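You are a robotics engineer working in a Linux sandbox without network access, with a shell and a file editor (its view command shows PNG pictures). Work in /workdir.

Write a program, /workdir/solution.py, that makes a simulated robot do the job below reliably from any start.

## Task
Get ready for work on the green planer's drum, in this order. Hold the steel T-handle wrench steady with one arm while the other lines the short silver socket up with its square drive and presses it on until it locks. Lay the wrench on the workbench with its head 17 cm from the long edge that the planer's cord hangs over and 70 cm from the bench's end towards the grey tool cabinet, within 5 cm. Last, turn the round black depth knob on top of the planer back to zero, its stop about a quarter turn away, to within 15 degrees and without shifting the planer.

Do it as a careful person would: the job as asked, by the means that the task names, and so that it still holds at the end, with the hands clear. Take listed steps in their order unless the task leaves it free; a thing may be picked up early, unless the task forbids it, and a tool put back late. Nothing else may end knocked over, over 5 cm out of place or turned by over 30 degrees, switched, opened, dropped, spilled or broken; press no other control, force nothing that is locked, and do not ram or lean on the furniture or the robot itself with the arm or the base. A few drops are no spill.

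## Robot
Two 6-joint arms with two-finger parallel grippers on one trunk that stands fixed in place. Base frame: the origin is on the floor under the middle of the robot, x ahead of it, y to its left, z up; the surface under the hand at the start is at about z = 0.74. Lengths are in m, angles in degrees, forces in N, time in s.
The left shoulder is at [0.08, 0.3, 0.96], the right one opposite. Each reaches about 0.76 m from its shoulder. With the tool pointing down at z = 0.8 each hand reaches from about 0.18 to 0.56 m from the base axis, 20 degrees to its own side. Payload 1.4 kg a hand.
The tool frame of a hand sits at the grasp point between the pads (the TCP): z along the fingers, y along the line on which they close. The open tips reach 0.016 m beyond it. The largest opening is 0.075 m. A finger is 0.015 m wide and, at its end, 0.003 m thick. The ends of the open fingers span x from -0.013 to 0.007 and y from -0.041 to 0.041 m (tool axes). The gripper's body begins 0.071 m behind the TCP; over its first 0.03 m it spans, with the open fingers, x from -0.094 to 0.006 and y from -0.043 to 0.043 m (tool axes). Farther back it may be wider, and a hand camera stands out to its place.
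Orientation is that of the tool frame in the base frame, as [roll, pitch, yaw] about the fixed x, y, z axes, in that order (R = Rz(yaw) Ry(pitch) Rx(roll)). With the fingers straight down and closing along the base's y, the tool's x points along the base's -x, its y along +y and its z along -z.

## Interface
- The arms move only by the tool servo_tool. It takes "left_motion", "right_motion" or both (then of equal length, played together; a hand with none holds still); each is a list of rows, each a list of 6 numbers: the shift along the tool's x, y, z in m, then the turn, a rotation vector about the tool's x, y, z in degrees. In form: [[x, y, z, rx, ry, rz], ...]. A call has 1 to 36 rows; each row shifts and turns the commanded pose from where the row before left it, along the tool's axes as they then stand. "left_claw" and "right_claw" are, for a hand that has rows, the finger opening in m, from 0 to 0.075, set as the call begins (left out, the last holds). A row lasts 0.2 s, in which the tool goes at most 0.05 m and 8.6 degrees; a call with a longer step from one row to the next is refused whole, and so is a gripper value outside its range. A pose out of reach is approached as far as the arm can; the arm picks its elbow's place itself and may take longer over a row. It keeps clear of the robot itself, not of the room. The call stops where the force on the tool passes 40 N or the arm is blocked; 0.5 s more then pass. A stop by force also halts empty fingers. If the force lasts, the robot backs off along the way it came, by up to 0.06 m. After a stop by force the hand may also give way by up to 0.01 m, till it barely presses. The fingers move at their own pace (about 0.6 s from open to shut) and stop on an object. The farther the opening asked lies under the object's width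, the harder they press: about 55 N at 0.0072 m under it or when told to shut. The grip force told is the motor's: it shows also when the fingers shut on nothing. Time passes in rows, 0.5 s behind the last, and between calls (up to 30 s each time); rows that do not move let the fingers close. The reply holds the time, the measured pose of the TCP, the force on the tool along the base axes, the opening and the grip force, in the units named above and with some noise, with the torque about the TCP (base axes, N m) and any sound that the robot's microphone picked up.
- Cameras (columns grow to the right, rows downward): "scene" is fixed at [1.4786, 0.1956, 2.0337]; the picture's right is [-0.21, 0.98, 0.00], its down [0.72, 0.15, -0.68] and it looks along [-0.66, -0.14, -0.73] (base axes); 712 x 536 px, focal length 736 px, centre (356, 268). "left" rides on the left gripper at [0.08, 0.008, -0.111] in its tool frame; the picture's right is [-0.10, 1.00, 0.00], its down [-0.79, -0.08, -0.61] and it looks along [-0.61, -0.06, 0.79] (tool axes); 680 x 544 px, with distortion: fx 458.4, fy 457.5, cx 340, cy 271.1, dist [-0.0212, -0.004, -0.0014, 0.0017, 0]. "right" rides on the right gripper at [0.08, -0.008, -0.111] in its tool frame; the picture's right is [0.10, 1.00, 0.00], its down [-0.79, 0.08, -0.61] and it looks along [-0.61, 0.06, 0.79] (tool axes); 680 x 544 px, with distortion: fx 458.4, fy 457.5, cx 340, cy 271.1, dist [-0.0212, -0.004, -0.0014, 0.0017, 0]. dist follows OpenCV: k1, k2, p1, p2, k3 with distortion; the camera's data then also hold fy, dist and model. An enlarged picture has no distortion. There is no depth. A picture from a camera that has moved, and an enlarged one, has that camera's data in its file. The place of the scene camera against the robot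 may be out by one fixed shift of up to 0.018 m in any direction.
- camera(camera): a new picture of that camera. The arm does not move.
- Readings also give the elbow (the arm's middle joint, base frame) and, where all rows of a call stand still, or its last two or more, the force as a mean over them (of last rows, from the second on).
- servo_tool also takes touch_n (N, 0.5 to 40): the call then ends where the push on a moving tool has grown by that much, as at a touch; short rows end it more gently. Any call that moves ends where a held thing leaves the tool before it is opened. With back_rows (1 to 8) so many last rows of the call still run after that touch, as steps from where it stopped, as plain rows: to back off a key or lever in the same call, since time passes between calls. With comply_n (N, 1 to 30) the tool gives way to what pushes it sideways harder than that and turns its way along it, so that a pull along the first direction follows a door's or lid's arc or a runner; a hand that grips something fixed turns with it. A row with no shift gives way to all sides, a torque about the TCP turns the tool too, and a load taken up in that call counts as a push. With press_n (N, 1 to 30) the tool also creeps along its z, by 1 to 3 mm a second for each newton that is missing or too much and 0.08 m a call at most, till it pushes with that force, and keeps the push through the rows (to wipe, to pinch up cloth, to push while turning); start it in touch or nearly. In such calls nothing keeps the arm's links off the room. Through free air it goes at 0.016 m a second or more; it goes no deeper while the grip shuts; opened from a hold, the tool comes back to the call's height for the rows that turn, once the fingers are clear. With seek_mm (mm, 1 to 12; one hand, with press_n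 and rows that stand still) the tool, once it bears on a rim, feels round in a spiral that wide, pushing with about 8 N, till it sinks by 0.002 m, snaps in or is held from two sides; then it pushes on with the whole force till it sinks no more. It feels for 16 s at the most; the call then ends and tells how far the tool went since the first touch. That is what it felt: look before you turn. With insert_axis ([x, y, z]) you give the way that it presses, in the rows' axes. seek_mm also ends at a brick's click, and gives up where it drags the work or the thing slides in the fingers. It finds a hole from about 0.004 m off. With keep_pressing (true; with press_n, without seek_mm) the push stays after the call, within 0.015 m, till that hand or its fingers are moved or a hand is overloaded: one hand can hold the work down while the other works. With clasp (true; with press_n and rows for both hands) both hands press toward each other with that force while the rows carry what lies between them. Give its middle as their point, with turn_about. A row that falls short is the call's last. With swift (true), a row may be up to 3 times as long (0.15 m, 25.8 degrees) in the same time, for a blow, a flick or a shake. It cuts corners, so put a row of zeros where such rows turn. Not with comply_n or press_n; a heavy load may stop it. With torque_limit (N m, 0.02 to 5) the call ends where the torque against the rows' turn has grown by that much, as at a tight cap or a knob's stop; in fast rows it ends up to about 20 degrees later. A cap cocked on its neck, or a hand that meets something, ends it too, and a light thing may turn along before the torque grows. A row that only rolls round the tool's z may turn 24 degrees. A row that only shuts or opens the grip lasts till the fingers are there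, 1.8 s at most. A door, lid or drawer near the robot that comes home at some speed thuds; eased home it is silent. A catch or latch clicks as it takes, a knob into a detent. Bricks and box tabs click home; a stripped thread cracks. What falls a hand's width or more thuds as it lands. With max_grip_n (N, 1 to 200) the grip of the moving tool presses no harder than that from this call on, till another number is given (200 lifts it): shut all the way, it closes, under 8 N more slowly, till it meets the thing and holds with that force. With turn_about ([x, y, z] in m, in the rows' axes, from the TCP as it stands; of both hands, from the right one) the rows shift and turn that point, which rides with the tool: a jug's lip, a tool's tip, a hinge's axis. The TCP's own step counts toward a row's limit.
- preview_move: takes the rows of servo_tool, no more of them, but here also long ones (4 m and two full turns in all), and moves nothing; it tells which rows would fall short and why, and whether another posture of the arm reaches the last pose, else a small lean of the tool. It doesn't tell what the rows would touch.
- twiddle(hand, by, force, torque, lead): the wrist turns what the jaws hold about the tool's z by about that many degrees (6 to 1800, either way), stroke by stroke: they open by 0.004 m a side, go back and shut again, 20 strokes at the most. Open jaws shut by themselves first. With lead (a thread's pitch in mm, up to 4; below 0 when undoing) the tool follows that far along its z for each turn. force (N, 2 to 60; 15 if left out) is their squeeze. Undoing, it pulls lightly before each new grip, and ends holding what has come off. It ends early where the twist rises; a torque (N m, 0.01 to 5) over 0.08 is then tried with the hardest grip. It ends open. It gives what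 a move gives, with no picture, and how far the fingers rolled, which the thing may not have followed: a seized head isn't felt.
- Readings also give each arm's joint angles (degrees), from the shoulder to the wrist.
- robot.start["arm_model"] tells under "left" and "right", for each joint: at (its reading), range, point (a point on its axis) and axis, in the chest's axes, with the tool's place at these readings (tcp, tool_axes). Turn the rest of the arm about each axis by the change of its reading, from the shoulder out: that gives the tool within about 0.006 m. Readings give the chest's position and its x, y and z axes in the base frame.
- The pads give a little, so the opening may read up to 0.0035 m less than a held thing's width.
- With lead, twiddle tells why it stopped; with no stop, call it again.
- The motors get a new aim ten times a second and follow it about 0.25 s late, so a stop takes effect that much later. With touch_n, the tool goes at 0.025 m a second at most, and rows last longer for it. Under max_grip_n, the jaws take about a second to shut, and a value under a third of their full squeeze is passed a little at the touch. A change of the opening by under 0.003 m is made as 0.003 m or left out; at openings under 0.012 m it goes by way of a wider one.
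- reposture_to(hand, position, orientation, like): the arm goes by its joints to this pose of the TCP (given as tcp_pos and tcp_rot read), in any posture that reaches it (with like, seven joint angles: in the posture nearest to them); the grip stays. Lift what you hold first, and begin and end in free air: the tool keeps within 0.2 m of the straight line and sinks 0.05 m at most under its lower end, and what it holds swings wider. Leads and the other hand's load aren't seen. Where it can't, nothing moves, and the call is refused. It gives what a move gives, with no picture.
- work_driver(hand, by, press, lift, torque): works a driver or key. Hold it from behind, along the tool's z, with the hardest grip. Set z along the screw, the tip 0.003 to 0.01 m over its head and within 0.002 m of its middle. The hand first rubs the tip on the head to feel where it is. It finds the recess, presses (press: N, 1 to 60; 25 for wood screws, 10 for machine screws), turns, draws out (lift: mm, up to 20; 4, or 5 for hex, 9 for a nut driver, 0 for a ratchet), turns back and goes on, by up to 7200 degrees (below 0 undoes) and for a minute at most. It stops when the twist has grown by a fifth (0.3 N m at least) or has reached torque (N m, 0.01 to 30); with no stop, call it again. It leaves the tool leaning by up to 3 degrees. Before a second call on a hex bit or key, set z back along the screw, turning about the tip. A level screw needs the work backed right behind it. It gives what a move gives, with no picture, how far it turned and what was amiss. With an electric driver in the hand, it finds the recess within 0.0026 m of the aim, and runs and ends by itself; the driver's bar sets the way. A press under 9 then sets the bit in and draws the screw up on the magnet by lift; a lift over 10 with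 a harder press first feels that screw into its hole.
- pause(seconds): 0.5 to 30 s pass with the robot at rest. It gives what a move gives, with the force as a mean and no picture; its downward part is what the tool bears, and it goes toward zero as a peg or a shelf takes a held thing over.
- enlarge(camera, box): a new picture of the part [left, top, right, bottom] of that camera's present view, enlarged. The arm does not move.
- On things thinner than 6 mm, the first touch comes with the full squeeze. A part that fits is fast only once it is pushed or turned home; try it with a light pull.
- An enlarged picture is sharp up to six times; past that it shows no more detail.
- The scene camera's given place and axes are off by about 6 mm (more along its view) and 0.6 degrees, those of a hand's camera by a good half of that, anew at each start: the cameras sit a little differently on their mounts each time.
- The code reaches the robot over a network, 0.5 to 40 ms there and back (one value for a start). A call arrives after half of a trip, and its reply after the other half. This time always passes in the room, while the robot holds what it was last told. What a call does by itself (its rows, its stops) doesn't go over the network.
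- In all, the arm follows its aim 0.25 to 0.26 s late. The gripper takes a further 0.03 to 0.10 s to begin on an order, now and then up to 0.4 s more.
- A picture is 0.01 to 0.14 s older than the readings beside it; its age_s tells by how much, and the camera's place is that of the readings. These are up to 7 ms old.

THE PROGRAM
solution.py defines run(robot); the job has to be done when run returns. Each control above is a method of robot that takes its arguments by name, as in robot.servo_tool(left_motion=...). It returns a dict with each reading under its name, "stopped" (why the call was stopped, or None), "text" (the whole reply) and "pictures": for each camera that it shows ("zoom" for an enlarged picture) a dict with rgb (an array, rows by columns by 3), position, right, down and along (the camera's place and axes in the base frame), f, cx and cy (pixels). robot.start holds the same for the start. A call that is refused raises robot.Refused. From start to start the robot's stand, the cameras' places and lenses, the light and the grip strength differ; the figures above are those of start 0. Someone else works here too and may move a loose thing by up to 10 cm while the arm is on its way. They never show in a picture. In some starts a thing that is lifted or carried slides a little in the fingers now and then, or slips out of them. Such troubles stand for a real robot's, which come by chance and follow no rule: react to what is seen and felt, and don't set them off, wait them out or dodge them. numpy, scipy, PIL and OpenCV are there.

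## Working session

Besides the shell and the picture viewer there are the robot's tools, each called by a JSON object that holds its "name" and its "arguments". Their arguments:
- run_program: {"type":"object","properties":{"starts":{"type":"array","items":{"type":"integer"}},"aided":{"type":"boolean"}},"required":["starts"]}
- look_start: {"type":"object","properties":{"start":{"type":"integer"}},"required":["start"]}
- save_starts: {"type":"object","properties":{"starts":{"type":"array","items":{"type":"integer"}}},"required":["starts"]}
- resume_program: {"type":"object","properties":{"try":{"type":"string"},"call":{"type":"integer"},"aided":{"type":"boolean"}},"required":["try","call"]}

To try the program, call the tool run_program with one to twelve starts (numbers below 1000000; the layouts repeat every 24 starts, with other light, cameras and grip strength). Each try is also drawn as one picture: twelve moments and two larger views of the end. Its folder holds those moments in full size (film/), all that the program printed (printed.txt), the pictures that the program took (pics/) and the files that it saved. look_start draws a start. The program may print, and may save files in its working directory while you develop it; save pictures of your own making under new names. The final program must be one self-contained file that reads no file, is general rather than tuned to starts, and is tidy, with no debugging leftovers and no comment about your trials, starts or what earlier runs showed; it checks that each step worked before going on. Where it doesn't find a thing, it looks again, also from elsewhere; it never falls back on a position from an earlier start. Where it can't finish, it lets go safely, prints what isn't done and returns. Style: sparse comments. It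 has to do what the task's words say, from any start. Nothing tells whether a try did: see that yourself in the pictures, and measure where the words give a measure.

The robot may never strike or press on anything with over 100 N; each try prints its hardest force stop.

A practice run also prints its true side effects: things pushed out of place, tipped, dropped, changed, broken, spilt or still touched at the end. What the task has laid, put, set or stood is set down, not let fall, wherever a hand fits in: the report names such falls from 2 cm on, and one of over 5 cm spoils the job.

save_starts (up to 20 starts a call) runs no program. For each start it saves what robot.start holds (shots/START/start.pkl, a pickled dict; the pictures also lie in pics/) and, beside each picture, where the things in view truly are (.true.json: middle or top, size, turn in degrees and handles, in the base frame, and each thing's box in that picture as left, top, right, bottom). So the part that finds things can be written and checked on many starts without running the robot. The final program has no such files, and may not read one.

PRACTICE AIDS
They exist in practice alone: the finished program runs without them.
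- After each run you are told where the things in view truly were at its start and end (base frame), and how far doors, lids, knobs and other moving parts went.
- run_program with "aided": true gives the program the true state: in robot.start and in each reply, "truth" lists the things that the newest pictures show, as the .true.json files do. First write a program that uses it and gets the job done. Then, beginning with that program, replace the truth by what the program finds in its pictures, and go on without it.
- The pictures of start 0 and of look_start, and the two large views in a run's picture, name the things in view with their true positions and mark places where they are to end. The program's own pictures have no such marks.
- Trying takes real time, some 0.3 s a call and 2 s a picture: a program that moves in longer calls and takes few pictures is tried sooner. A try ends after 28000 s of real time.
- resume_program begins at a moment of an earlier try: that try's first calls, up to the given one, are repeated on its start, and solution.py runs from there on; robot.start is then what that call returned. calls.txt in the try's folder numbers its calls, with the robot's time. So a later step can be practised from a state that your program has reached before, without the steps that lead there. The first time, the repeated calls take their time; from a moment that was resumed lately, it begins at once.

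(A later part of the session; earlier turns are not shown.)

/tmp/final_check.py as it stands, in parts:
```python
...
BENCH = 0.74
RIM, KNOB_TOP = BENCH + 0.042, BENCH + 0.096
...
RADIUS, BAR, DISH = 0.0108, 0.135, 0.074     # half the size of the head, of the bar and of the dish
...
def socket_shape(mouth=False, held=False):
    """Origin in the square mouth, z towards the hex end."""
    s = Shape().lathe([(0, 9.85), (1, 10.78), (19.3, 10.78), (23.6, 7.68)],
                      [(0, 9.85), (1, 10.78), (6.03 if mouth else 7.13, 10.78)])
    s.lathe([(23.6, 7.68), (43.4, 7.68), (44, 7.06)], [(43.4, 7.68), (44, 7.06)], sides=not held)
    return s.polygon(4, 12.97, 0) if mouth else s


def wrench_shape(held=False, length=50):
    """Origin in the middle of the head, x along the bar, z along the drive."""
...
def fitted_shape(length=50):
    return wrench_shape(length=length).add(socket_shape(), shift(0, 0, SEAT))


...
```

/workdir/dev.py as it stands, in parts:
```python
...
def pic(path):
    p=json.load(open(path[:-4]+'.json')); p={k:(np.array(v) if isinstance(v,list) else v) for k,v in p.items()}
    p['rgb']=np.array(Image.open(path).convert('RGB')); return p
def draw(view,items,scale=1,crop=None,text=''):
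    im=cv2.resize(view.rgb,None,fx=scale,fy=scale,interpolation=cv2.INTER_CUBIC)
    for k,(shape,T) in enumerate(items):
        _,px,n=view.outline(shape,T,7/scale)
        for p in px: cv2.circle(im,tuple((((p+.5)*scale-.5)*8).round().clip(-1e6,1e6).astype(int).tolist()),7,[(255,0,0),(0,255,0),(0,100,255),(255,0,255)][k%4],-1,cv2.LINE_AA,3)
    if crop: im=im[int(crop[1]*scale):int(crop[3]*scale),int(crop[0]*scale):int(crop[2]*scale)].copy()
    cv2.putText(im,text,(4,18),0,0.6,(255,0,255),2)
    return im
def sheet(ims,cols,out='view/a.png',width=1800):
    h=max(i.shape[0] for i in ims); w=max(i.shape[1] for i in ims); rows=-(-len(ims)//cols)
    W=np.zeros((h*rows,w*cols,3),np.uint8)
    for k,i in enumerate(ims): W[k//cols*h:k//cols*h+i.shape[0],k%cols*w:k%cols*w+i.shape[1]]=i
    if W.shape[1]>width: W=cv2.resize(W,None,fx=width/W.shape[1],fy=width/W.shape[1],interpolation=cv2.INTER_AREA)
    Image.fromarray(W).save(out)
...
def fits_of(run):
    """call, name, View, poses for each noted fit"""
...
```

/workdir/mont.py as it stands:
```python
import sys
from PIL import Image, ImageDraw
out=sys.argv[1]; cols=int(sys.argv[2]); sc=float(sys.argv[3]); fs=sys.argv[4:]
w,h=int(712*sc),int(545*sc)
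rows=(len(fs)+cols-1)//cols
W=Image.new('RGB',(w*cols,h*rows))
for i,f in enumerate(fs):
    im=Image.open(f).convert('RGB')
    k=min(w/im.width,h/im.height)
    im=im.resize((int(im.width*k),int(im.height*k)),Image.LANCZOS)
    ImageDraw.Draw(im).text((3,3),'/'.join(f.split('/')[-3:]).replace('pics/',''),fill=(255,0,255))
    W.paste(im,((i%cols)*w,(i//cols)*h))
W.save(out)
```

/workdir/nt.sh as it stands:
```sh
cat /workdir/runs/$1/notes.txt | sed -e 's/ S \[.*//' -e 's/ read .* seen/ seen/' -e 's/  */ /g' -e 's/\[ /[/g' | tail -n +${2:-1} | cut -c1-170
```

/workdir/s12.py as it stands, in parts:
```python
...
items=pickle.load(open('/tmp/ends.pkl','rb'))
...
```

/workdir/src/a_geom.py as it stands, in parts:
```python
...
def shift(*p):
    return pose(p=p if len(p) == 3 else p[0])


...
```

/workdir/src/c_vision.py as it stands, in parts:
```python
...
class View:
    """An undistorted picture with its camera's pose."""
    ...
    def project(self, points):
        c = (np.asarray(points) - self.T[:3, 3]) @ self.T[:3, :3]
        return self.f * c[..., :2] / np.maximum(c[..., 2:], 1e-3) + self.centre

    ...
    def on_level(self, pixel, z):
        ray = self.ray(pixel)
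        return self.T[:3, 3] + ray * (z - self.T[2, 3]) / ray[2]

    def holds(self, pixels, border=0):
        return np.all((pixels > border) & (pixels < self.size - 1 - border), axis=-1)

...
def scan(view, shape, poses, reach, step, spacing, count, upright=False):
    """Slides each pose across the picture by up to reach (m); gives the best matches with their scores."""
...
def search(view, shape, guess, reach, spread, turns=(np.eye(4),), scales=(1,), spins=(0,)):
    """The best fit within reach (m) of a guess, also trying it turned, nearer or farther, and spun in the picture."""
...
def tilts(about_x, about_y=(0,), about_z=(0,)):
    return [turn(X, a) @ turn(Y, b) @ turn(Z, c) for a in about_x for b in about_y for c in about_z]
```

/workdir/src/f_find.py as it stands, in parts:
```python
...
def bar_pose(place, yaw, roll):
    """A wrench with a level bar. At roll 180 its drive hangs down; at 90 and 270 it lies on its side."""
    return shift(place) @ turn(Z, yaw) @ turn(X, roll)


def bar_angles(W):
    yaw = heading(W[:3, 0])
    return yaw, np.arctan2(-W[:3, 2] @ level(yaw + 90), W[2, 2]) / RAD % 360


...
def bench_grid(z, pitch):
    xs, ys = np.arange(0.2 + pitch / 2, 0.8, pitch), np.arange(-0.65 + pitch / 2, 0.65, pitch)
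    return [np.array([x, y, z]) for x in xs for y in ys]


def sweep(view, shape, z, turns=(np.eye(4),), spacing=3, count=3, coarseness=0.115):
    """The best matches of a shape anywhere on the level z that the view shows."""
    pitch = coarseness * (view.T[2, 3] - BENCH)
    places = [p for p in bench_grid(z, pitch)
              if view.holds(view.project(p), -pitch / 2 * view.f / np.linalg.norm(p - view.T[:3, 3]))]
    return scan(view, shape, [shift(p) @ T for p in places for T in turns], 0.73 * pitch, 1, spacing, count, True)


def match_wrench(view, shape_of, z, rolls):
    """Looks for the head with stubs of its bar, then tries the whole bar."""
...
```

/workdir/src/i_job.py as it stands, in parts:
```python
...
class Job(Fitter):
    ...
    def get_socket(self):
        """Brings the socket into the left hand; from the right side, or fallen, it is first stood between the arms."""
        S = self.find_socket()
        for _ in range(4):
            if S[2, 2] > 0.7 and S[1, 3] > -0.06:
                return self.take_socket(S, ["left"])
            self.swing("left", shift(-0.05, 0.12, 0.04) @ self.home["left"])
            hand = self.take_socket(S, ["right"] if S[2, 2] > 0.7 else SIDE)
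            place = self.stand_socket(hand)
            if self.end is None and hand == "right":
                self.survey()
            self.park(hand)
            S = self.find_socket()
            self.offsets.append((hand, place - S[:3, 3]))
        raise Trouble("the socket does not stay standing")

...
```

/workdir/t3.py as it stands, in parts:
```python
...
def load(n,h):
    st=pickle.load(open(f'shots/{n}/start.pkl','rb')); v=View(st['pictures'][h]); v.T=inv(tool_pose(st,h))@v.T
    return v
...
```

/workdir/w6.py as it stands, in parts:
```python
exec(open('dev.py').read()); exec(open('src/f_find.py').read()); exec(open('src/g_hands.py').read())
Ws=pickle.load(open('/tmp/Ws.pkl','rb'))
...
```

```bash
cd /workdir && cp /tmp/final_v1.py solution.py; sh nt.sh 045_start307 | sed -n '/CHECKPOINT fitted/,/CHECKPOINT laid/p' | cut -c1-120; sh nt.sh 045_start307 | grep bench;  echo; sh nt.sh 045_start311 | sed -n '/CHECKPOINT fitted/,/CHECKPOINT laid/p' | cut -c1-120; cat src/dev_log.py; cat dev.py
```

```text
 61 135.2 CHECKPOINT fitted
 67 149.4 spot left 0.51 [-20.2 -2.5 -9.8 4.7 -0.7 0.6]
 70 154.3 spot left 0.50 [2.3 -3.7 2.7 0.1 -0.2 -0.6]
 72 158.8 bar width 0.0119 [-1.1 0.7 0.2 -0.5 -0.1 -0.2]
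 76 170.2 carry margin 39.13
 83 185.0 down [0.373 0.032 0.763] -0.006017
 88 194.5 hunt wrench 0.41 [366.7 78.2 750.8 4.4 125.2 125.2]
 88 194.5 laid [-4.285 27.184 10.8 ] snap
 88 194.5 bar grip left 0 26
 90 203.2 spot left 0.33 [-19.9 -2.4 -34. 4.5 -1.4 -1.8]
 90 203.2 TROUBLE laying the wrench in its place the hand's camera does not see what it is to take
 95 213.3 hunt wrench 0.38 [366.7 78.2 750.8 4.4 125.2 125.2]
 95 213.3 bar grip left 0 26
 97 222.1 spot left 0.33 [-20.7 -3. -33.2 4.5 -1.3 -1.8]
 97 222.1 TROUBLE laying the wrench in its place the hand's camera does not see what it is to take
102 232.2 hunt wrench 0.35 [366.7 78.2 750.8 4.4 125.2 125.2]
103 232.2 hunt wrench 0.35 [366.7 78.2 750.8 4.4 125.2 125.2]
104 232.2 hunt wrench 0.35 [366.7 78.2 750.8 4.4 125.2 125.2]
105 232.2 hunt wrench 0.35 [366.7 78.2 750.8 4.4 125.2 125.2]
106 232.2 hunt wrench 0.35 [366.7 78.2 750.8 4.4 125.2 125.2]
107 232.2 hunt wrench 0.35 [366.7 78.2 750.8 4.4 125.2 125.2]
108 232.2 hunt wrench 0.36 [366.9 77.8 750.8 4.4 125.2 125.2]
109 232.2 hunt wrench 0.36 [366.9 77.8 750.8 4.4 125.2 125.2]
110 232.2 hunt wrench 0.36 [366.9 77.8 750.8 4.4 125.2 125.2]
119 295.5 hunt wrench 0.36 [366.9 77.8 750.8 4.4 125.2 125.2]
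119 295.5 hunt wrench 0.36 [366.9 77.8 750.8 4.4 125.2 125.2]
119 295.5 hunt wrench 0.38 [397.4 33.2 750.8 5.4 124.7 124.7]
119 295.5 bar grip left 0 26
121 329.4 spot left 0.35 [22.5 1.2 11. 3.2 1.3 1.5]
121 329.4 TROUBLE laying the wrench in its place the hand's camera does not see what it is to take
126 340.0 hunt wrench 0.35 [366.7 78.2 750.8 4.4 125.2 125.2]
127 340.0 hunt wrench 0.35 [366.7 78.2 750.8 4.4 125.2 125.2]
128 340.0 hunt wrench 0.35 [366.7 78.2 750.8 4.4 125.2 125.2]
129 340.0 hunt wrench 0.35 [366.7 78.2 750.8 4.4 125.2 125.2]
130 340.0 hunt wrench 0.35 [366.7 78.2 750.8 4.4 125.2 125.2]
131 340.0 hunt wrench 0.35 [366.7 78.2 750.8 4.4 125.2 125.2]
132 340.0 hunt wrench 0.36 [367.1 77.1 750.8 2.2 126.3 126.3]
133 340.0 hunt wrench 0.36 [367.1 77.1 750.8 2.2 126.3 126.3]
134 340.0 hunt wrench 0.36 [367.1 77.1 750.8 2.2 126.3 126.3]
143 407.4 hunt wrench 0.36 [367.1 77.1 750.8 2.2 126.3 126.3]
143 407.4 hunt wrench 0.36 [367.1 77.1 750.8 2.2 126.3 126.3]
143 407.4 hunt wrench 0.36 [367.1 77.1 750.8 2.2 126.3 126.3]
143 407.4 hunt wrench 0.36 [367.1 77.1 750.8 2.2 126.3 126.3]
152 452.1 hunt wrench 0.36 [367.1 77.1 750.8 2.2 126.3 126.3]
152 452.1 hunt wrench 0.36 [367.1 77.1 750.8 2.2 126.3 126.3]
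152 452.1 hunt wrench 0.36 [367.1 77.1 750.8 2.2 126.3 126.3]
152 452.1 hunt wrench 0.36 [367.1 77.1 750.8 2.2 126.3 126.3]
152 452.1 bar grip left 0 26
154 485.8 spot left 0.35 [-5.7 11.8 -29.4 0.5 0.8 0.4]
156 489.8 spot left 0.39 [1.2 -6.6 3.4 1.1 -1.4 6.2]
159 496.0 bar width 0.0119 [1.6 -0.8 -1.6 -0.1 0.3 0.1]
160 498.6 carry margin 34.80
167 512.3 down [0.375 0.006 0.765] -0.007925
172 522.0 hunt wrench 0.41 [374.8 52.1 750.8 6.5 124.2 124.2]
172 522.0 laid [4.008 1.07 10.8 ] snap
172 522.0 CHECKPOINT laid
 19 34.6 bench [0.202 0. 0.74 ] 0 -0.64

 63 141.0 CHECKPOINT fitted
 69 155.2 spot left 0.49 [2.3 -9.1 -6.8 3.4 0.3 -3.5]
 71 158.2 spot left 0.57 [0.8 2. 2.1 0.2 0. -0.8]
 73 162.7 bar width 0.0119 [1.5 -0.1 1. -0.4 0.1 -0.1]
 77 173.7 carry margin 35.97
 86 192.2 down [0.367 0.019 0.756] -0.006517
 91 202.3 hunt wrench 0 None
 92 202.3 hunt wrench 0 None
 93 202.3 hunt wrench 0 None
 94 202.3 hunt wrench 0 None
 95 202.3 hunt wrench 0.16 [288.8 288. 750.8 40.8 -87.6 -104.4]
 96 202.3 hunt wrench 0.16 [288.8 288. 750.8 40.8 -87.6 -104.4]
 97 202.3 hunt wrench 0.16 [288.8 288. 750.8 40.8 -87.6 -104.4]
 98 202.3 hunt wrench 0.16 [288.8 288. 750.8 40.8 -87.6 -104.4]
 99 202.3 hunt wrench 0.17 [288.9 288.2 750.8 40.8 -87.6 -104.4]
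108 263.7 hunt wrench 0.37 [400.9 12.2 750.8 4.4 125.2 125.2]
108 263.7 laid [20.982 2.906 10.8 ] snap
108 263.7 CHECKPOINT laid


import pickle
np.set_printoptions(precision=3, suppress=True, linewidth=190)


def tw(T):
    return (twist(T) * [1e3, 1e3, 1e3, 1, 1, 1]).round(1)


class Logged:
    """Development wrapper: records every call."""
    def __init__(self, robot):
        self.r, self.Refused, self.start = robot, robot.Refused, robot.start
        self.log = [("start", {}, self.slim(robot.start))]
        self.truth = {}
        self.keep(robot.start)

    def keep(self, out):
        for t in out.get("truth") or []:
            self.truth[t["name"]] = t

    def slim(self, out):
        o = dict(out)
        o["pictures"] = {k: {a: b for a, b in p.items() if a != "rgb"} for k, p in out.get("pictures", {}).items()}
        return o

    def __getattr__(self, name):
        def call(**kw):
            out = getattr(self.r, name)(**kw)
            self.keep(out)
            self.log.append((name, kw, self.slim(out)))
            return out
        return call


NOTES, BASE, FITS = [], [0], []


def fmt(x):
    if isinstance(x, (float, np.floating)):
        return "%.4g" % x if abs(x) < 0.1 else "%.2f" % x
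    if isinstance(x, tuple):
        return "(" + " ".join(map(fmt, x)) + ")"
    return str(x)


def note(self, *what, view=None, fits=()):
    n = len(self.robot.log) - 1 + BASE[0]
    NOTES.append("%3d %5.1f " % (n, self.reply["time_s"]) + " ".join(map(fmt, what)))
    if view is not None:
        im = view.rgb.copy()
        for k, (shape, T) in enumerate(fits):
            for p in view.outline(shape, T, 7)[1]:
                cv2.circle(im, tuple((p * 8).round().clip(-1e6, 1e6).astype(int).tolist()), 8, [(255, 0, 0), (0, 255, 0), (0, 100, 255)][k % 3], -1, cv2.LINE_AA, 3)
        cv2.putText(im, "%d %s" % (n, what[0]), (4, 22), 0, 0.8, (255, 0, 255), 2)
        cv2.imwrite("fit_%03d_%d.jpg" % (n, len(NOTES)), im[..., ::-1])
        FITS.append((n, what[0], view.T, [T for _, T in fits], view.covers))


def checkpoint(self, name):
    state = {k: v for k, v in self.__dict__.items() if k != "robot"}
    for v in state["views"].values():
        v.blurred, v.maps = {}, {}
    state["call"] = len(self.robot.log) - 1 + BASE[0]
    state["views"] = {k: dict(v.__dict__, tones=None) for k, v in state["views"].items()}
    pickle.dump(state, open("state_%s.pkl" % name, "wb"))
    self.note("CHECKPOINT", name)


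def save(job):
    pickle.dump(job.robot.log, open("log.pkl", "wb"))
    pickle.dump(MARGINS, open("margins.pkl", "wb"))
    pickle.dump(FITS, open("fits.pkl", "wb"))
    open("notes.txt", "w").write("\n".join(NOTES) + "\n")


import sys
MARGINS, plain_follow = {}, Job.follow


def follow(self, paths, *a, **k):
    names, f = [], sys._getframe(1)
    while f:
        names.append(f.f_code.co_name)
        f = f.f_back
    names = [n for n in names[:names.index("run")] if n not in ("move", "swing", "settle", "steer", "wrapped", "lower", "grasp")]
    for h, path in paths.items():
        key = (".".join(names[1::-1]), h)
        q = min((joints_for(h, T) for T in path), key=lambda r: r[1])
        MARGINS[key] = min(MARGINS.get(key, (99, 0)), (q[1], int(np.minimum(q[0] - Q_LOW, Q_HIGH - q[0]).argmin()) + 1))
    return plain_follow(self, paths, *a, **k)


Job.follow = follow


def probe(self):
    keep = dict(self.held), self.link, self.roll
    try:
        self.sight(0.01)
    except Trouble:
        pass
    self.held, self.link, self.roll = keep


Job.note, Job.checkpoint, Job.probe = note, checkpoint, probe


def resumed(robot, run, name):
    state = pickle.load(open("/workdir/runs/%s/state_%s.pkl" % (run, name), "rb"))
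    BASE[0] = state.pop("call", 0)
    job = Job.__new__(Job)
    job.__dict__.update(state)
    job.robot = Logged(robot)
    for k, d in state["views"].items():
        job.views[k] = View(dict(f=d["f"], cx=d["centre"][0] + .5, cy=d["centre"][1] + .5, position=d["T"][:3, 3], along=d["T"][:3, 2], right=d["T"][:3, 0], rgb=d["rgb"]))
    return job
import json,pickle,sys,time,glob,os
from PIL import Image
for f in ('a_geom','b_body','c_vision','d_shapes','e_bench'):
    if os.path.exists(f'/workdir/src/{f}.py'): exec(open(f'/workdir/src/{f}.py').read())
np.set_printoptions(precision=2,suppress=True,linewidth=170)
def pic(path):
    p=json.load(open(path[:-4]+'.json')); p={k:(np.array(v) if isinstance(v,list) else v) for k,v in p.items()}
    p['rgb']=np.array(Image.open(path).convert('RGB')); return p
def draw(view,items,scale=1,crop=None,text=''):
    im=cv2.resize(view.rgb,None,fx=scale,fy=scale,interpolation=cv2.INTER_CUBIC)
    for k,(shape,T) in enumerate(items):
        _,px,n=view.outline(shape,T,7/scale)
        for p in px: cv2.circle(im,tuple((((p+.5)*scale-.5)*8).round().clip(-1e6,1e6).astype(int).tolist()),7,[(255,0,0),(0,255,0),(0,100,255),(255,0,255)][k%4],-1,cv2.LINE_AA,3)
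    if crop: im=im[int(crop[1]*scale):int(crop[3]*scale),int(crop[0]*scale):int(crop[2]*scale)].copy()
    cv2.putText(im,text,(4,18),0,0.6,(255,0,255),2)
    return im
def sheet(ims,cols,out='view/a.png',width=1800):
    h=max(i.shape[0] for i in ims); w=max(i.shape[1] for i in ims); rows=-(-len(ims)//cols)
    W=np.zeros((h*rows,w*cols,3),np.uint8)
    for k,i in enumerate(ims): W[k//cols*h:k//cols*h+i.shape[0],k%cols*w:k%cols*w+i.shape[1]]=i
    if W.shape[1]>width: W=cv2.resize(W,None,fx=width/W.shape[1],fy=width/W.shape[1],interpolation=cv2.INTER_AREA)
    Image.fromarray(W).save(out)
def tw(T): return (twist(T)*[1e3,1e3,1e3,1,1,1]).round(2)
def pictures_of(run):
    """(file, log index, reply with latest readings and truth) for each picture taken"""
    log=pickle.load(open(f'runs/{run}/log.pkl','rb'))
    files=sorted((f for f in glob.glob(f'runs/{run}/pics/*.png') if not os.path.basename(f).startswith('000')),key=lambda f:int(os.path.basename(f).split('_')[0]))
    out=[];state={};truth={}
    for i,(n,kw,o) in enumerate(log):
        if 'left_tcp_pos' in o: state=o
        truth=dict(truth,**{t['name']:t for t in o.get('truth') or []})
        if n in('camera','enlarge'): out.append([None,i,kw['camera'],state,truth])
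    files=files[len(files)-len(out):]
    for o,f in zip(out,files): o[0]=f
    return out
def fits_of(run):
    """call, name, View, poses for each noted fit"""
    out=[]; P={i:f for f,i,c,st,tr in pictures_of(run)}; F=pickle.load(open(f'runs/{run}/fits.pkl','rb'))
    base=0 if F[0][0] in P else F[0][0]-min(P,key=lambda i:np.abs(View(pic(P[i])).T-F[0][2]).sum())
    for n,name,T,poses,covers in F:
        if n-base not in P: continue
        v=View(pic(P[n-base])); v.T=T; v.covers=covers; out.append((n,name,v,poses))
    return out
```

```bash
cd /workdir && export OMP_NUM_THREADS=1; sh nt.sh 045_start307 | sed -n '1,/CHECKPOINT wrench/p' | cut -c1-120; python - <<'E'
import pickle,numpy as np,glob
np.set_printoptions(precision=1,suppress=True,linewidth=170)
for r in ('045_start307','045_start311'):
    s=pickle.load(open(f'runs/{r}/state_laid.pkl','rb'))
    print([(h,(o*1000).round().tolist()) for h,o in s['offsets']], s['edge'][:3,3], s['end'], s['last'])
    log=pickle.load(open(f'runs/{r}/log.pkl','rb'))
    last=None
    for i,(n,kw,o) in enumerate(log):
        for t in o.get('truth') or []:
            if t['name']=='sliding t-handle' and i>80 and t['centre']!=last: last=t['centre']; print(i,last)
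E
python mont.py view/a.png 4 0.45 $(ls runs/045_start311/pics/*zoom.png | sed -n 17,24p)
```

```text
 2 0.0 hunt socket 0.44 [419.8 -225.2 740. 0. 0. 0. ]
 3 4.3 socket grip right 0 20 50.24
 5 6.8 spot right 0.51 [-4.8 15.4 2.8 -2.9 1.4 0. ]
 7 10.3 spot right 0.54 [-0.3 4.5 0.1 0. 0.8 0. ]
 9 14.7 socket width 0.0147 [1.2 -0.2 1.9 0.1 0.2 0.1]
 10 17.1 stand right 20.00 [363.3 24.4 784. -81. 140.4 14.3] 37.85
 15 29.0 down [0.367 0.03 0.744] -0.004261
 19 34.6 bench [0.202 0. 0.74 ] 0 -0.64
 21 38.7 hunt socket 0.52 [370. 38.3 740. 0. 0. 0. ]
 21 38.7 socket grip left -55 40 40.08
 23 43.3 spot left 0.50 [-33.8 17.5 23.7 -3.3 0.7 -0. ]
 25 47.0 spot left 0.49 [0.6 5.9 -3.8 1.2 3.9 0. ]
 27 51.0 socket width 0.0145 [-1.3 -0.9 -1.2 0. -0.2 0.1]
 28 53.4 CHECKPOINT socket
 31 57.7 hunt wrench 0.54 [494.5 -81.8 788. -65.1 -157.2 27.7]
 33 69.2 spot right 0.50 [-8.1 1.1 -4. -4.3 2.4 2. ]
 35 74.3 spot right 0.50 [-3.8 -4.1 2.9 0. -0.8 0.9]
 37 78.6 wrench width 0.0207 [1.8 -1.7 1.6 0.1 -0. -0.1]
 38 81.1 carry margin 17.01
 39 88.1 CHECKPOINT wrench
[(None, [0.0, 0.0, 0.0]), ('right', [5.0, -20.0, 3.0]), ('right', [-3.0, -8.0, -0.0]), ('left', [0.0, -49.0, 20.0]), ('right', [3.0, -18.0, 1.0]), ('left', [4.0, -44.0, 5.0])] [0.2 0.  0.7] -0.6420000000000001 {'socket': array([0.5, 0.1, 0.7]), 'wrench': array([0.4, 0. , 0.7])}
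81 [0.369, 0.06, 0.76]
82 [0.37, 0.058, 0.757]
84 [0.369, 0.059, 0.758]
85 [0.368, 0.06, 0.751]
159 [0.368, 0.057, 0.751]
160 [0.369, 0.056, 0.828]
161 [0.375, 0.033, 0.795]
162 [0.376, 0.032, 0.77]
163 [0.375, 0.035, 0.77]
164 [0.375, 0.035, 0.759]
165 [0.376, 0.035, 0.754]
166 [0.376, 0.034, 0.754]
169 [0.377, 0.034, 0.751]
170 [0.376, 0.034, 0.751]
[(None, [0.0, 0.0, 0.0]), ('right', [-8.0, 14.0, 4.0]), ('right', [-18.0, 25.0, 0.0]), ('left', [-14.0, 8.0, 2.0]), ('right', [-8.0, 16.0, 3.0])] [0.2 0.  0.7] -0.6870000000000002 {'socket': array([0.5, 0.1, 0.7]), 'wrench': array([0.4, 0. , 0.7])}
81 [0.367, 0.029, 0.769]
82 [0.366, 0.03, 0.765]
83 [0.366, 0.03, 0.76]
84 [0.367, 0.029, 0.758]
85 [0.368, 0.029, 0.757]
86 [0.368, 0.029, 0.756]
88 [0.368, 0.029, 0.751]
```

View /workdir/view/a.png

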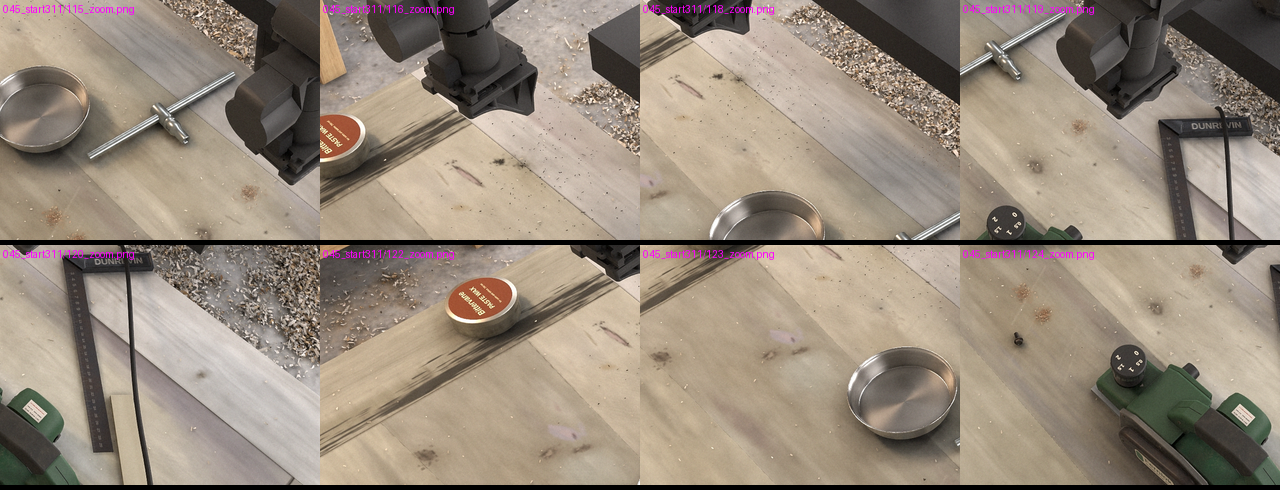

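```bash
cd /workdir && export OMP_NUM_THREADS=1; cat > /tmp/t3.py <<'E'
import os; os.chdir('/workdir')
exec(open('dev.py').read())
exec(open('src/f_find.py').read().replace('(Body)',''))
v=View(pic('runs/045_start311/pics/115_zoom.png'))
print(v.T[:3,3],v.f)
t=time.time()
turns=[bar_pose(0*Z,yaw,roll) for yaw in range(90,270,10) for roll in (90,270)]
for s,T in sweep(v,fitted_shape(28),BENCH+RADIUS,turns,coarseness=0.155): print(s,T[:3,3],bar_angles(T))
for s,T in match_wrench(v,fitted_shape,BENCH+RADIUS,(90,270)): print(s,T[:3,3],bar_angles(T))
pitch=0.155*(v.T[2,3]-BENCH); print(pitch)
for p in bench_grid(BENCH+RADIUS,pitch):
    if v.holds(v.project(p), -pitch / 2 * v.f / np.linalg.norm(p - v.T[:3, 3])): print(p, v.project(p))
print(v.project(np.array([0.38,0.01,0.751])), v.size)
E
python /tmp/t3.py; python - <<'E'
import pickle,numpy as np,glob
for f in sorted(glob.glob('/workdir/runs/0[34]*/state_fitted.pkl')):
    s=pickle.load(open(f,'rb'))
    if 'offsets' in s and len(s['offsets'])==5: print(f.split('/')[-2],*['%s(%3.0f %3.0f %3.0f)'%(h[0],*(o*1000)) for h,o in s['offsets'][1:]])
E
```

```text
[0.92 0.62 1.82] 2007.8
0.32863281376628956 [0.17 0.03 0.75] (np.float64(-140.00000000022004), np.float64(269.99999999973))
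0.306383979765706 [0.15 0.02 0.75] (np.float64(-140.00000000022004), np.float64(269.99999999973))
0.3060535731651971 [0.18 0.04 0.75] (np.float64(-140.00000000022004), np.float64(269.99999999973))
0.2958641542022466 [0.17 0.03 0.75] (np.float64(-141.00000000007904), np.float64(269.99999999946))
0.29359305467380786 [0.15 0.01 0.75] (np.float64(-141.00000000007904), np.float64(269.99999999946))
0.28549977602440824 [0.18 0.03 0.75] (np.float64(-141.00000000007904), np.float64(269.99999999946))
0.16732249999999999
[ 0.28 -0.23  0.75] [231.16   0.82]
[ 0.28 -0.06  0.75] [385.92 123.34]
[0.28 0.1  0.75] [558.23 259.76]
[0.28 0.27 0.75] [751.26 412.57]
[ 0.45 -0.4   0.75] [-85.7   -4.29]
[ 0.45 -0.23  0.75] [ 51.73 117.67]
[ 0.45 -0.06  0.75] [204.71 253.43]
[0.45 0.1  0.75] [376.04 405.47]
[0.45 0.27 0.75] [569.22 576.89]
[ 0.62 -0.06  0.75] [  2.79 398.39]
[0.62 0.1  0.75] [171.69 568.89]
[357.92 258.84] [712 536]
030_start101 r(-47 -20  -1) r(-47  -8   0) l(-45 -24  11) r(-41 -15   0)
030_start123456 r( 18 -10   2) r( 11   3   0) l( 10 -22   8) r( 15  -6   2)
030_start2002 r( 17  -8   3) r( 13   4   0) l( 13 -24  11) r( 13  -0   5)
030_start30303 r( 31  -7  -0) r( 23  -6   0) l( 28 -21   9) r( 27  -7   0)
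030_start404040 r( 11 -20   3) r(  0  -6   0) l(  2 -27   7) r( 10 -14   3)
030_start555 r( 21   8   3) r( 14  16   0) l( 12   4   1) r( 19  11   4)
030_start6161 r( 15 -21  -1) r( 20 -19   0) l( 19 -32   9) r( 18 -20   2)
030_start77777 r(  8  21  -2) r(  8  19   0) l(  7   8   9) r( 11  20   2)
030_start808 r(-28  13   4) r(-34  27   0) l(-31  24 -17) r(-29  18   4)
030_start999001 r( 29 -10  -2) r( 30 -12   0) l( 28  -9  -4) r( 28 -11  -1)
034_start0 r(  1  -7   3) r( -0  10   0) l( -1 -13   7) r(  2  -2   3)
034_start1 r(-24  17  -2) r(-22  18   0) l(-29  22  -3) r(-20  15  -1)
034_start37 r( 19   0   3) r( 13  11   0) l( 10 -18  12) r( 16   3   3)
035_start4 r(-13   3   4) r(-19  11   0) l(-17  -9   4) r(-17   5   3)
038_start5 r( -9 -24  -1) r(-11 -20  -0) l( -9 -35  12) r( -7 -23   0)
039_start2 r(  3 -23   2) r( -3 -14   0) l( -6 -24  -1) r( -1 -17   4)
039_start45 r( -2   3  -1) r( -0  -1   0) l( -2  -6   6) r(  0  -1  -0)
039_start46 r(  7   7   0) r(  5   9   0) l(  6   4  -5) r(  7   5   1)
039_start555 r( 21   8   3) r( 14  16   0) l( 11   4   2) r( 18   9   4)
039_start6 r( 23   9   0) r( 18  11   0) l( 17   7  -5) r( 21   7  -0)
039_start808 r(-28  14   4) r(-35  27  -0) l(-33  23 -16) r(-28  19   4)
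041_start0 r(  1  -7   4) r(-31 -79   0) l( -2 -13   7) r(-28  38   5)
041_start1 r(-22  17  -3) r(-22  21   0) l(-30  22  -3) r(-21  15  -1)
041_start3 r( 12   8   2) r(  5  13   0) l(  0   1   1) r(  9   9   3)
041_start4 r(-13   3   4) r(-20  12   0) l(-18  -9   3) r(-17   5   5)
045_start307 r(  5 -20   3) r( -3  -8  -0) l(  0 -49  20) r(  3 -18   1)
045_start311 r( -8  14   4) r(-18  25   0) l(-14   8   2) r( -8  16   3)
```

```bash
cd /workdir && export OMP_NUM_THREADS=1; cat > /tmp/t3.py <<'E'
import os; os.chdir('/workdir')
exec(open('dev.py').read())
exec(open('src/f_find.py').read().replace('(Body)',''))
v=View(pic('runs/045_start311/pics/115_zoom.png'))
turns=[bar_pose(0*Z,yaw,roll) for yaw in range(90,270,10) for roll in (90,270)]
t=time.time()
R=sweep(v,fitted_shape(28),BENCH+RADIUS,turns,count=30,coarseness=0.155)
print(time.time()-t)
for s,T in R: print(round(s,3),T[:3,3],np.round(bar_angles(T)))
T=bar_pose(np.array([0.38,0.01,0.751]),173,90)
R2=scan(v,fitted_shape(28),[bar_pose(np.array([0.38,0.01,0.751]),a,90) for a in range(164,182,2)],0.03,1,3,3,True)
for s,T in R2: print(round(s,3),T[:3,3],np.round(bar_angles(T)))
sheet([draw(v,[(fitted_shape(28),R[0][1]),(fitted_shape(28),R2[0][1])],2)],1)
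E
python /tmp/t3.py
```

```text
4.993762969970703
0.329 [0.17 0.03 0.75] [-140.  270.]
0.306 [0.15 0.02 0.75] [-140.  270.]
0.306 [0.18 0.04 0.75] [-140.  270.]
0.266 [ 0.17 -0.01  0.75] [-140.  270.]
0.262 [0.38 0.01 0.75] [170.  90.]
0.242 [0.38 0.01 0.75] [180.  90.]
0.241 [0.2  0.16 0.75] [-150.  270.]
0.239 [ 0.16 -0.02  0.75] [-140.  270.]
0.238 [ 0.18 -0.01  0.75] [-140.  270.]
0.228 [0.19 0.15 0.75] [-150.  270.]
0.219 [0.16 0.02 0.75] [-140.   90.]
0.218 [ 0.16 -0.01  0.75] [130.  90.]
0.216 [ 0.19 -0.05  0.75] [-140.   90.]
0.213 [0.15 0.02 0.75] [-140.   90.]
0.211 [ 0.17 -0.07  0.75] [160.  90.]
0.21 [0.17 0.03 0.75] [-140.   90.]
0.207 [0.19 0.01 0.75] [130. 270.]
0.206 [ 0.18 -0.    0.75] [-150.  270.]
0.205 [ 0.17 -0.    0.75] [-130.  270.]
0.204 [0.18 0.01 0.75] [-150.  270.]
0.204 [ 0.18 -0.06  0.75] [-130.   90.]
0.202 [ 0.19 -0.09  0.75] [-140.   90.]
0.201 [ 0.18 -0.03  0.75] [160. 270.]
0.2 [ 0.44 -0.12  0.75] [-120.   90.]
0.199 [ 0.19 -0.03  0.75] [150.  90.]
0.198 [ 0.2  -0.05  0.75] [-140.   90.]
0.198 [ 0.2  -0.03  0.75] [180.  90.]
0.198 [ 0.2  -0.03  0.75] [-150.  270.]
0.198 [ 0.21 -0.05  0.75] [170. 270.]
0.197 [ 0.16 -0.06  0.75] [140.  90.]
0.345 [0.38 0.01 0.75] [174.  90.]
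0.266 [0.38 0.01 0.75] [178.  90.]
0.194 [0.37 0.01 0.75] [166.  90.]
```

View /workdir/view/a.png

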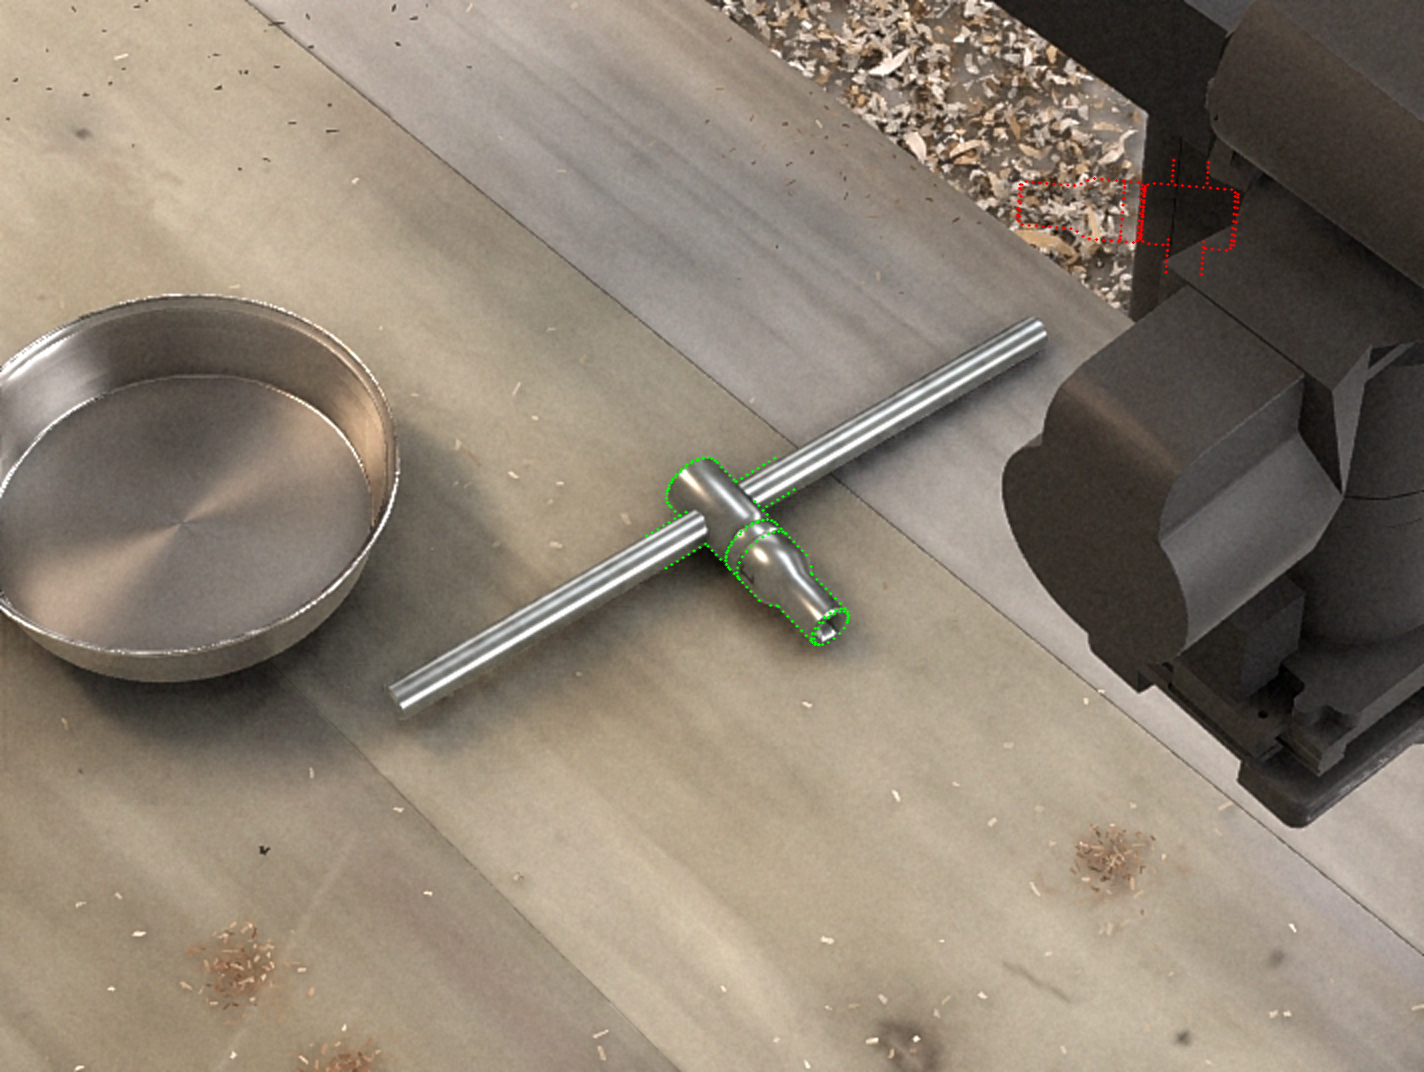

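```bash
cd /workdir && export OMP_NUM_THREADS=1; cat > sc.py <<'E'
import glob,re,collections,sys
S=collections.defaultdict(list)
for p in sys.argv[1:]:
  for f in sorted(glob.glob(f'runs/{p}/notes.txt')):
    r=f.split('/')[1]; stage='socket'; prev=None
    L=[l.split() for l in open(f)]
    for i,w in enumerate(L):
        if len(w)<3: continue
        if w[2]=='INJECT': break
        if w[2]=='CHECKPOINT': stage={'socket':'wrench','wrench':'fit','fitted':'lay','laid':'knob'}[w[3]]
        if w[2]=='spot': S['spot',stage,w[3]].append((float(w[4]),r))
        if w[2]=='hunt':
            name=w[3]; sc=float(w[5] if name=='depth' else w[4])
            if prev!=(name,stage) or L[i-1][2]!='hunt': S['hunt',stage,name].append((sc,r))
            prev=(name,stage)
        if w[2]=='dial': S['dial',].append((float(w[3]),r))
        if w[2]=='peek':
            k=[j for j,x in enumerate(w) if x.endswith(')')][0]
            S['peek W',].append((float(w[k+1]),r)); S['peek S',].append((float(w[k+2]),r))
        if w[2]=='sight':
            for n,x in zip('SHW',w[3:6]): S['sight',n].append((float(x),r))
for k,v in S.items():
    v.sort(); print(*k,len(v),'med',v[len(v)//2][0],'low',*['%.2f(%s)'%(a,r.replace('_start','/')) for a,r in v[:5]])
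E
python sc.py '03*' '04*'
```

```text
Traceback (most recent call last):
  File "/workdir/sc.py", line 10, in <module>
    if w[2]=='CHECKPOINT': stage={'socket':'wrench','wrench':'fit','fitted':'lay','laid':'knob'}[w[3]]
                                 ~~~~~~~~~~~~~~~~~~~~~~~~~~~~~~~~~~~~~~~~~~~~~~~~~~~~~~~~~~~~~~~^^^^^^
KeyError: 'aligned'
```

```bash
cd /workdir && export OMP_NUM_THREADS=1; sed -i "s/'laid':'knob'}\[w\[3\]\]/'laid':'knob'}.get(w[3],stage)/" sc.py; python sc.py '03*' '04*'
```

```text
hunt socket socket 89 med 0.5 low 0.42(030/101) 0.44(030/6161) 0.44(045/307) 0.45(036/5) 0.46(030/101)
spot socket right 94 med 0.55 low 0.45(034/1) 0.46(042/1) 0.46(043/1) 0.47(039/45) 0.47(040/1)
spot socket left 82 med 0.5 low 0.41(030/808) 0.44(039/46) 0.44(039/808) 0.45(030/6161) 0.46(035/3)
hunt wrench wrench 35 med 0.59 low 0.17(030/6161) 0.48(030/123456) 0.53(040/1) 0.53(041/1) 0.53(042/1)
spot wrench right 70 med 0.52 low 0.41(040/1) 0.41(041/1) 0.41(042/1) 0.43(043/1) 0.44(034/1)
peek W 31 med 0.56 low 0.48(045/307) 0.49(034/1) 0.52(030/123456) 0.52(030/555) 0.52(039/45)
peek S 31 med 0.74 low 0.45(045/307) 0.50(045/307) 0.52(045/307) 0.53(034/1) 0.62(039/45)
sight S 70 med 0.54 low 0.45(030/404040) 0.46(035/3) 0.47(030/77777) 0.47(039/45) 0.48(030/123456)
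sight H 70 med 0.56 low 0.47(039/2) 0.49(034/0) 0.50(030/6161) 0.50(039/555) 0.50(045/307)
sight W 70 med 0.73 low 0.58(030/6161) 0.61(030/6161) 0.62(039/555) 0.62(045/307) 0.65(045/311)
spot lay left 49 med 0.5 low 0.33(045/307) 0.33(045/307) 0.35(045/307) 0.35(045/307) 0.39(045/307)
hunt lay wrench 25 med 0.43 low 0.00(045/311) 0.20(030/404040) 0.35(045/307) 0.35(045/307) 0.38(034/1)
dial 69 med 2.35 low 2.11(030/2002) 2.13(030/2002) 2.16(030/2002) 2.21(039/46) 2.22(039/46)
spot knob left 100 med 0.48 low 0.41(034/0) 0.41(034/0) 0.41(045/307) 0.41(045/307) 0.43(030/808)
hunt socket wrench 2 med 0.5 low 0.48(031/37) 0.50(032/37)
hunt knob depth 27 med 2.41 low 2.23(039/46) 2.24(034/1) 2.26(039/46) 2.28(039/46) 2.36(034/0)
```

```bash
cd /workdir && export OMP_NUM_THREADS=1; cat > /tmp/t4.py <<'E'
import os; os.chdir('/workdir')
exec(open('dev.py').read())
exec(open('src/f_find.py').read().replace('(Body)',''))
import collections
R=collections.defaultdict(list)
runs=[os.path.basename(r) for p in sys.argv[1:] for r in sorted(glob.glob('runs/'+p))]
for run in runs:
    F=[f for f in fits_of(run) if f[1]=='spot']
    kinds={}
    for n,name,v,poses in F:
        z=poses[0][2,3]
        kind='socket' if z<0.77 and poses[0][2,2]>0.7 else 'knob' if poses[0][2,2]>0.7 else 'wrench' if poses[0][2,2]<-0.7 else 'bar'
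        if kind in kinds: continue
        kinds[kind]=1
        p=poses[0][:3,3]
        if kind!='socket':
            g=shift(v.on_level(v.project(p),BENCH))
            R['socket in',kind].append(search(v,socket_shape(),g,0.07,(0.008,)*3+(1.5,1.5,0.01),tilts((-3,3),(-3,3)),(0.92,1,1.08)).score)
        if kind in('socket','knob'):
            g=bar_pose(v.on_level(v.project(p),BENCH+RADIUS),176,90)
            R['bar in',kind].append(search(v,fitted_shape(75),g,0.05,(0.008,)*3+(5,3,3),tilts((-8,0,8),(-4,0,4)),(0.92,1,1.08)).score)
            g=bar_pose(v.on_level(v.project(p),RIM),135,180)
            R['wrench in',kind].append(search(v,wrench_shape(),g,0.05,(0.008,)*3+(6,6,4),tilts(range(-14,15,7),(0,),(-4,0,4)),(0.92,1,1.08)).score)
for k,v in R.items(): print(*k,np.sort(v))
E
python /tmp/t4.py '039_*' '045_*' '034_*'
```

```text
bar in socket [0.11 0.12 0.14 0.15 0.17 0.17 0.18 0.18 0.19 0.2  0.22]
wrench in socket [0.13 0.13 0.13 0.14 0.15 0.15 0.16 0.17 0.17 0.18 0.18]
socket in wrench [0.22 0.23 0.24 0.25 0.25 0.26 0.26 0.26 0.27 0.27 0.31]
socket in bar [0.26 0.3  0.31 0.33 0.34 0.34 0.35 0.35 0.36 0.36 0.4 ]
socket in knob [0.24 0.25 0.25 0.26 0.27 0.27 0.28 0.28 0.28 0.28 0.29]
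bar in knob [0.15 0.17 0.17 0.17 0.18 0.18 0.19 0.19 0.2  0.21 0.22]
wrench in knob [0.18 0.18 0.18 0.19 0.19 0.19 0.19 0.2  0.2  0.21 0.21]
```

```bash
cd /workdir && export OMP_NUM_THREADS=1; sh nt.sh 045_start307 | sed -n '/CHECKPOINT wrench/,/CHECKPOINT fitted/p' | cut -c1-150; grep peek runs/045_start307/notes.txt | cut -c1-200; ls runs/045_start307/*.jpg | sed -n 8,16p; python mont.py view/a.png 3 0.8 $(grep -E "peek |sight" runs/045_start307/notes.txt | head -6 | awk '{printf "runs/045_start307/fit_%03d_*.jpg ", $1}')
```

```text
 39 88.1 CHECKPOINT wrench
 43 97.1 peek (-4 -34 38) 0.53 0.45 0.89 0.60 W [-3.4 -0.1 -0.5 -0.2 0.7 -2.8]
 45 100.5 peek (-18 -48 34) 0.55 0.52 0.70 0.51 W [-2.9 -0.1 -0.7 -0. 1. -2.8]
 45 100.5 peeked off 16.11 roll -41.04 link [-2.6 -10.8 8.3 4.9 -6.1 3. ]
 47 104.1 peek (0 -28 40) 0.48 0.50 0.96 0.49 W [-0.1 -0. 0.1 0. -0.1 -0. ]
 47 104.1 peeked off 1.06 roll -42.22 link [6.3 -11.3 6.2 2.9 -5.6 2.9]
 49 108.5 sight 0.53 0.50 0.62 W [-0. -0.1 -9.1 -2.8 1.8 -8.6]
 49 108.5 seen [-0.9 -3.8 20.9 2. -0.4 0.1]
 51 112.0 sight 0.54 0.56 0.75 W [5.2 8.8 -1.5 0.4 0.9 -0.6]
 51 112.0 seen [0.8 -13.4 6.3 8.7 8.1 0.6]
 53 114.7 sight 0.57 0.60 0.70 W [-3. 0.4 -0.9 -0.3 2. -1.5]
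 53 114.7 seen [7.5 -5.2 5.3 8.8 7.2 0.6]
 55 117.2 sight 0.57 0.60 0.70 W [0.9 1.1 -0.2 -0. -0.1 0.1]
 55 117.2 seen [5.3 -6. 4. 9.4 9. 0.6]
 56 123.1 steer [-4.4 1.5 -7.6 8.4 8.1 0.1] [-0.3, 1.2, -5.2] [0.8, -1.8, -0.8] 
 57 127.5 steer [-6.5 -5.8 -16.5 0.5 -1.1 -0.3] [5.7, 4.3, -2.3] [-0.6, -2.0, -8.3] 
 57 127.5 caught (1 -1) [-6.456 -5.796 -16.503 0.519 -1.081 -0.271]
 58 129.7 steer [-9. -5.6 -26.8 0.7 -1. -0.7] [4.4, 17.2, -2.2] [-4.0, -17.5, -2.5] snap
 59 131.8 steer [-4. -5.6 -13.6 0.2 0.4 -0.7] [-3.1, -0.6, -1.2] [0.7, 2.0, -3.6] snap
 60 133.5 steer [-3.9 -5.6 -8. 0.2 1.1 -0.7] [-2.1, -5.4, -0.3] [1.0, 6.4, -2.7] snap
 61 135.2 steer [-4.5 -5.3 -13.6 0.5 0.3 -0.8] [0.5, -1.2, -0.4] [-3.8, -0.7, -2.2] snap
 61 135.2 CHECKPOINT fitted
 43  97.1 peek (-4 -34 38) 0.53 0.45 0.89 0.60 W [-3.4 -0.1 -0.5 -0.2  0.7 -2.8] S [10.3 11.6 10.7  5.6  4.9 36.6]
 45 100.5 peek (-18 -48 34) 0.55 0.52 0.70 0.51 W [-2.9 -0.1 -0.7 -0.   1.  -2.8] S [17.6 -0.3 -4.8  6.   5.2 38.1]
 45 100.5 peeked off 16.11 roll -41.04 link [ -2.6 -10.8   8.3   4.9  -6.1   3. ]
 47 104.1 peek (0 -28 40) 0.48 0.50 0.96 0.49 W [-0.1 -0.   0.1  0.  -0.1 -0. ] S [-7.1  6.   1.8  0.2 -2.1 42.2]
 47 104.1 peeked off 1.06 roll -42.22 link [  6.3 -11.3   6.2   2.9  -5.6   2.9]
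runs/045_start307/fit_033_16.jpg
runs/045_start307/fit_035_17.jpg
runs/045_start307/fit_043_21.jpg
runs/045_start307/fit_045_22.jpg
runs/045_start307/fit_047_24.jpg
runs/045_start307/fit_049_26.jpg
runs/045_start307/fit_051_28.jpg
runs/045_start307/fit_053_30.jpg
runs/045_start307/fit_055_32.jpg
```

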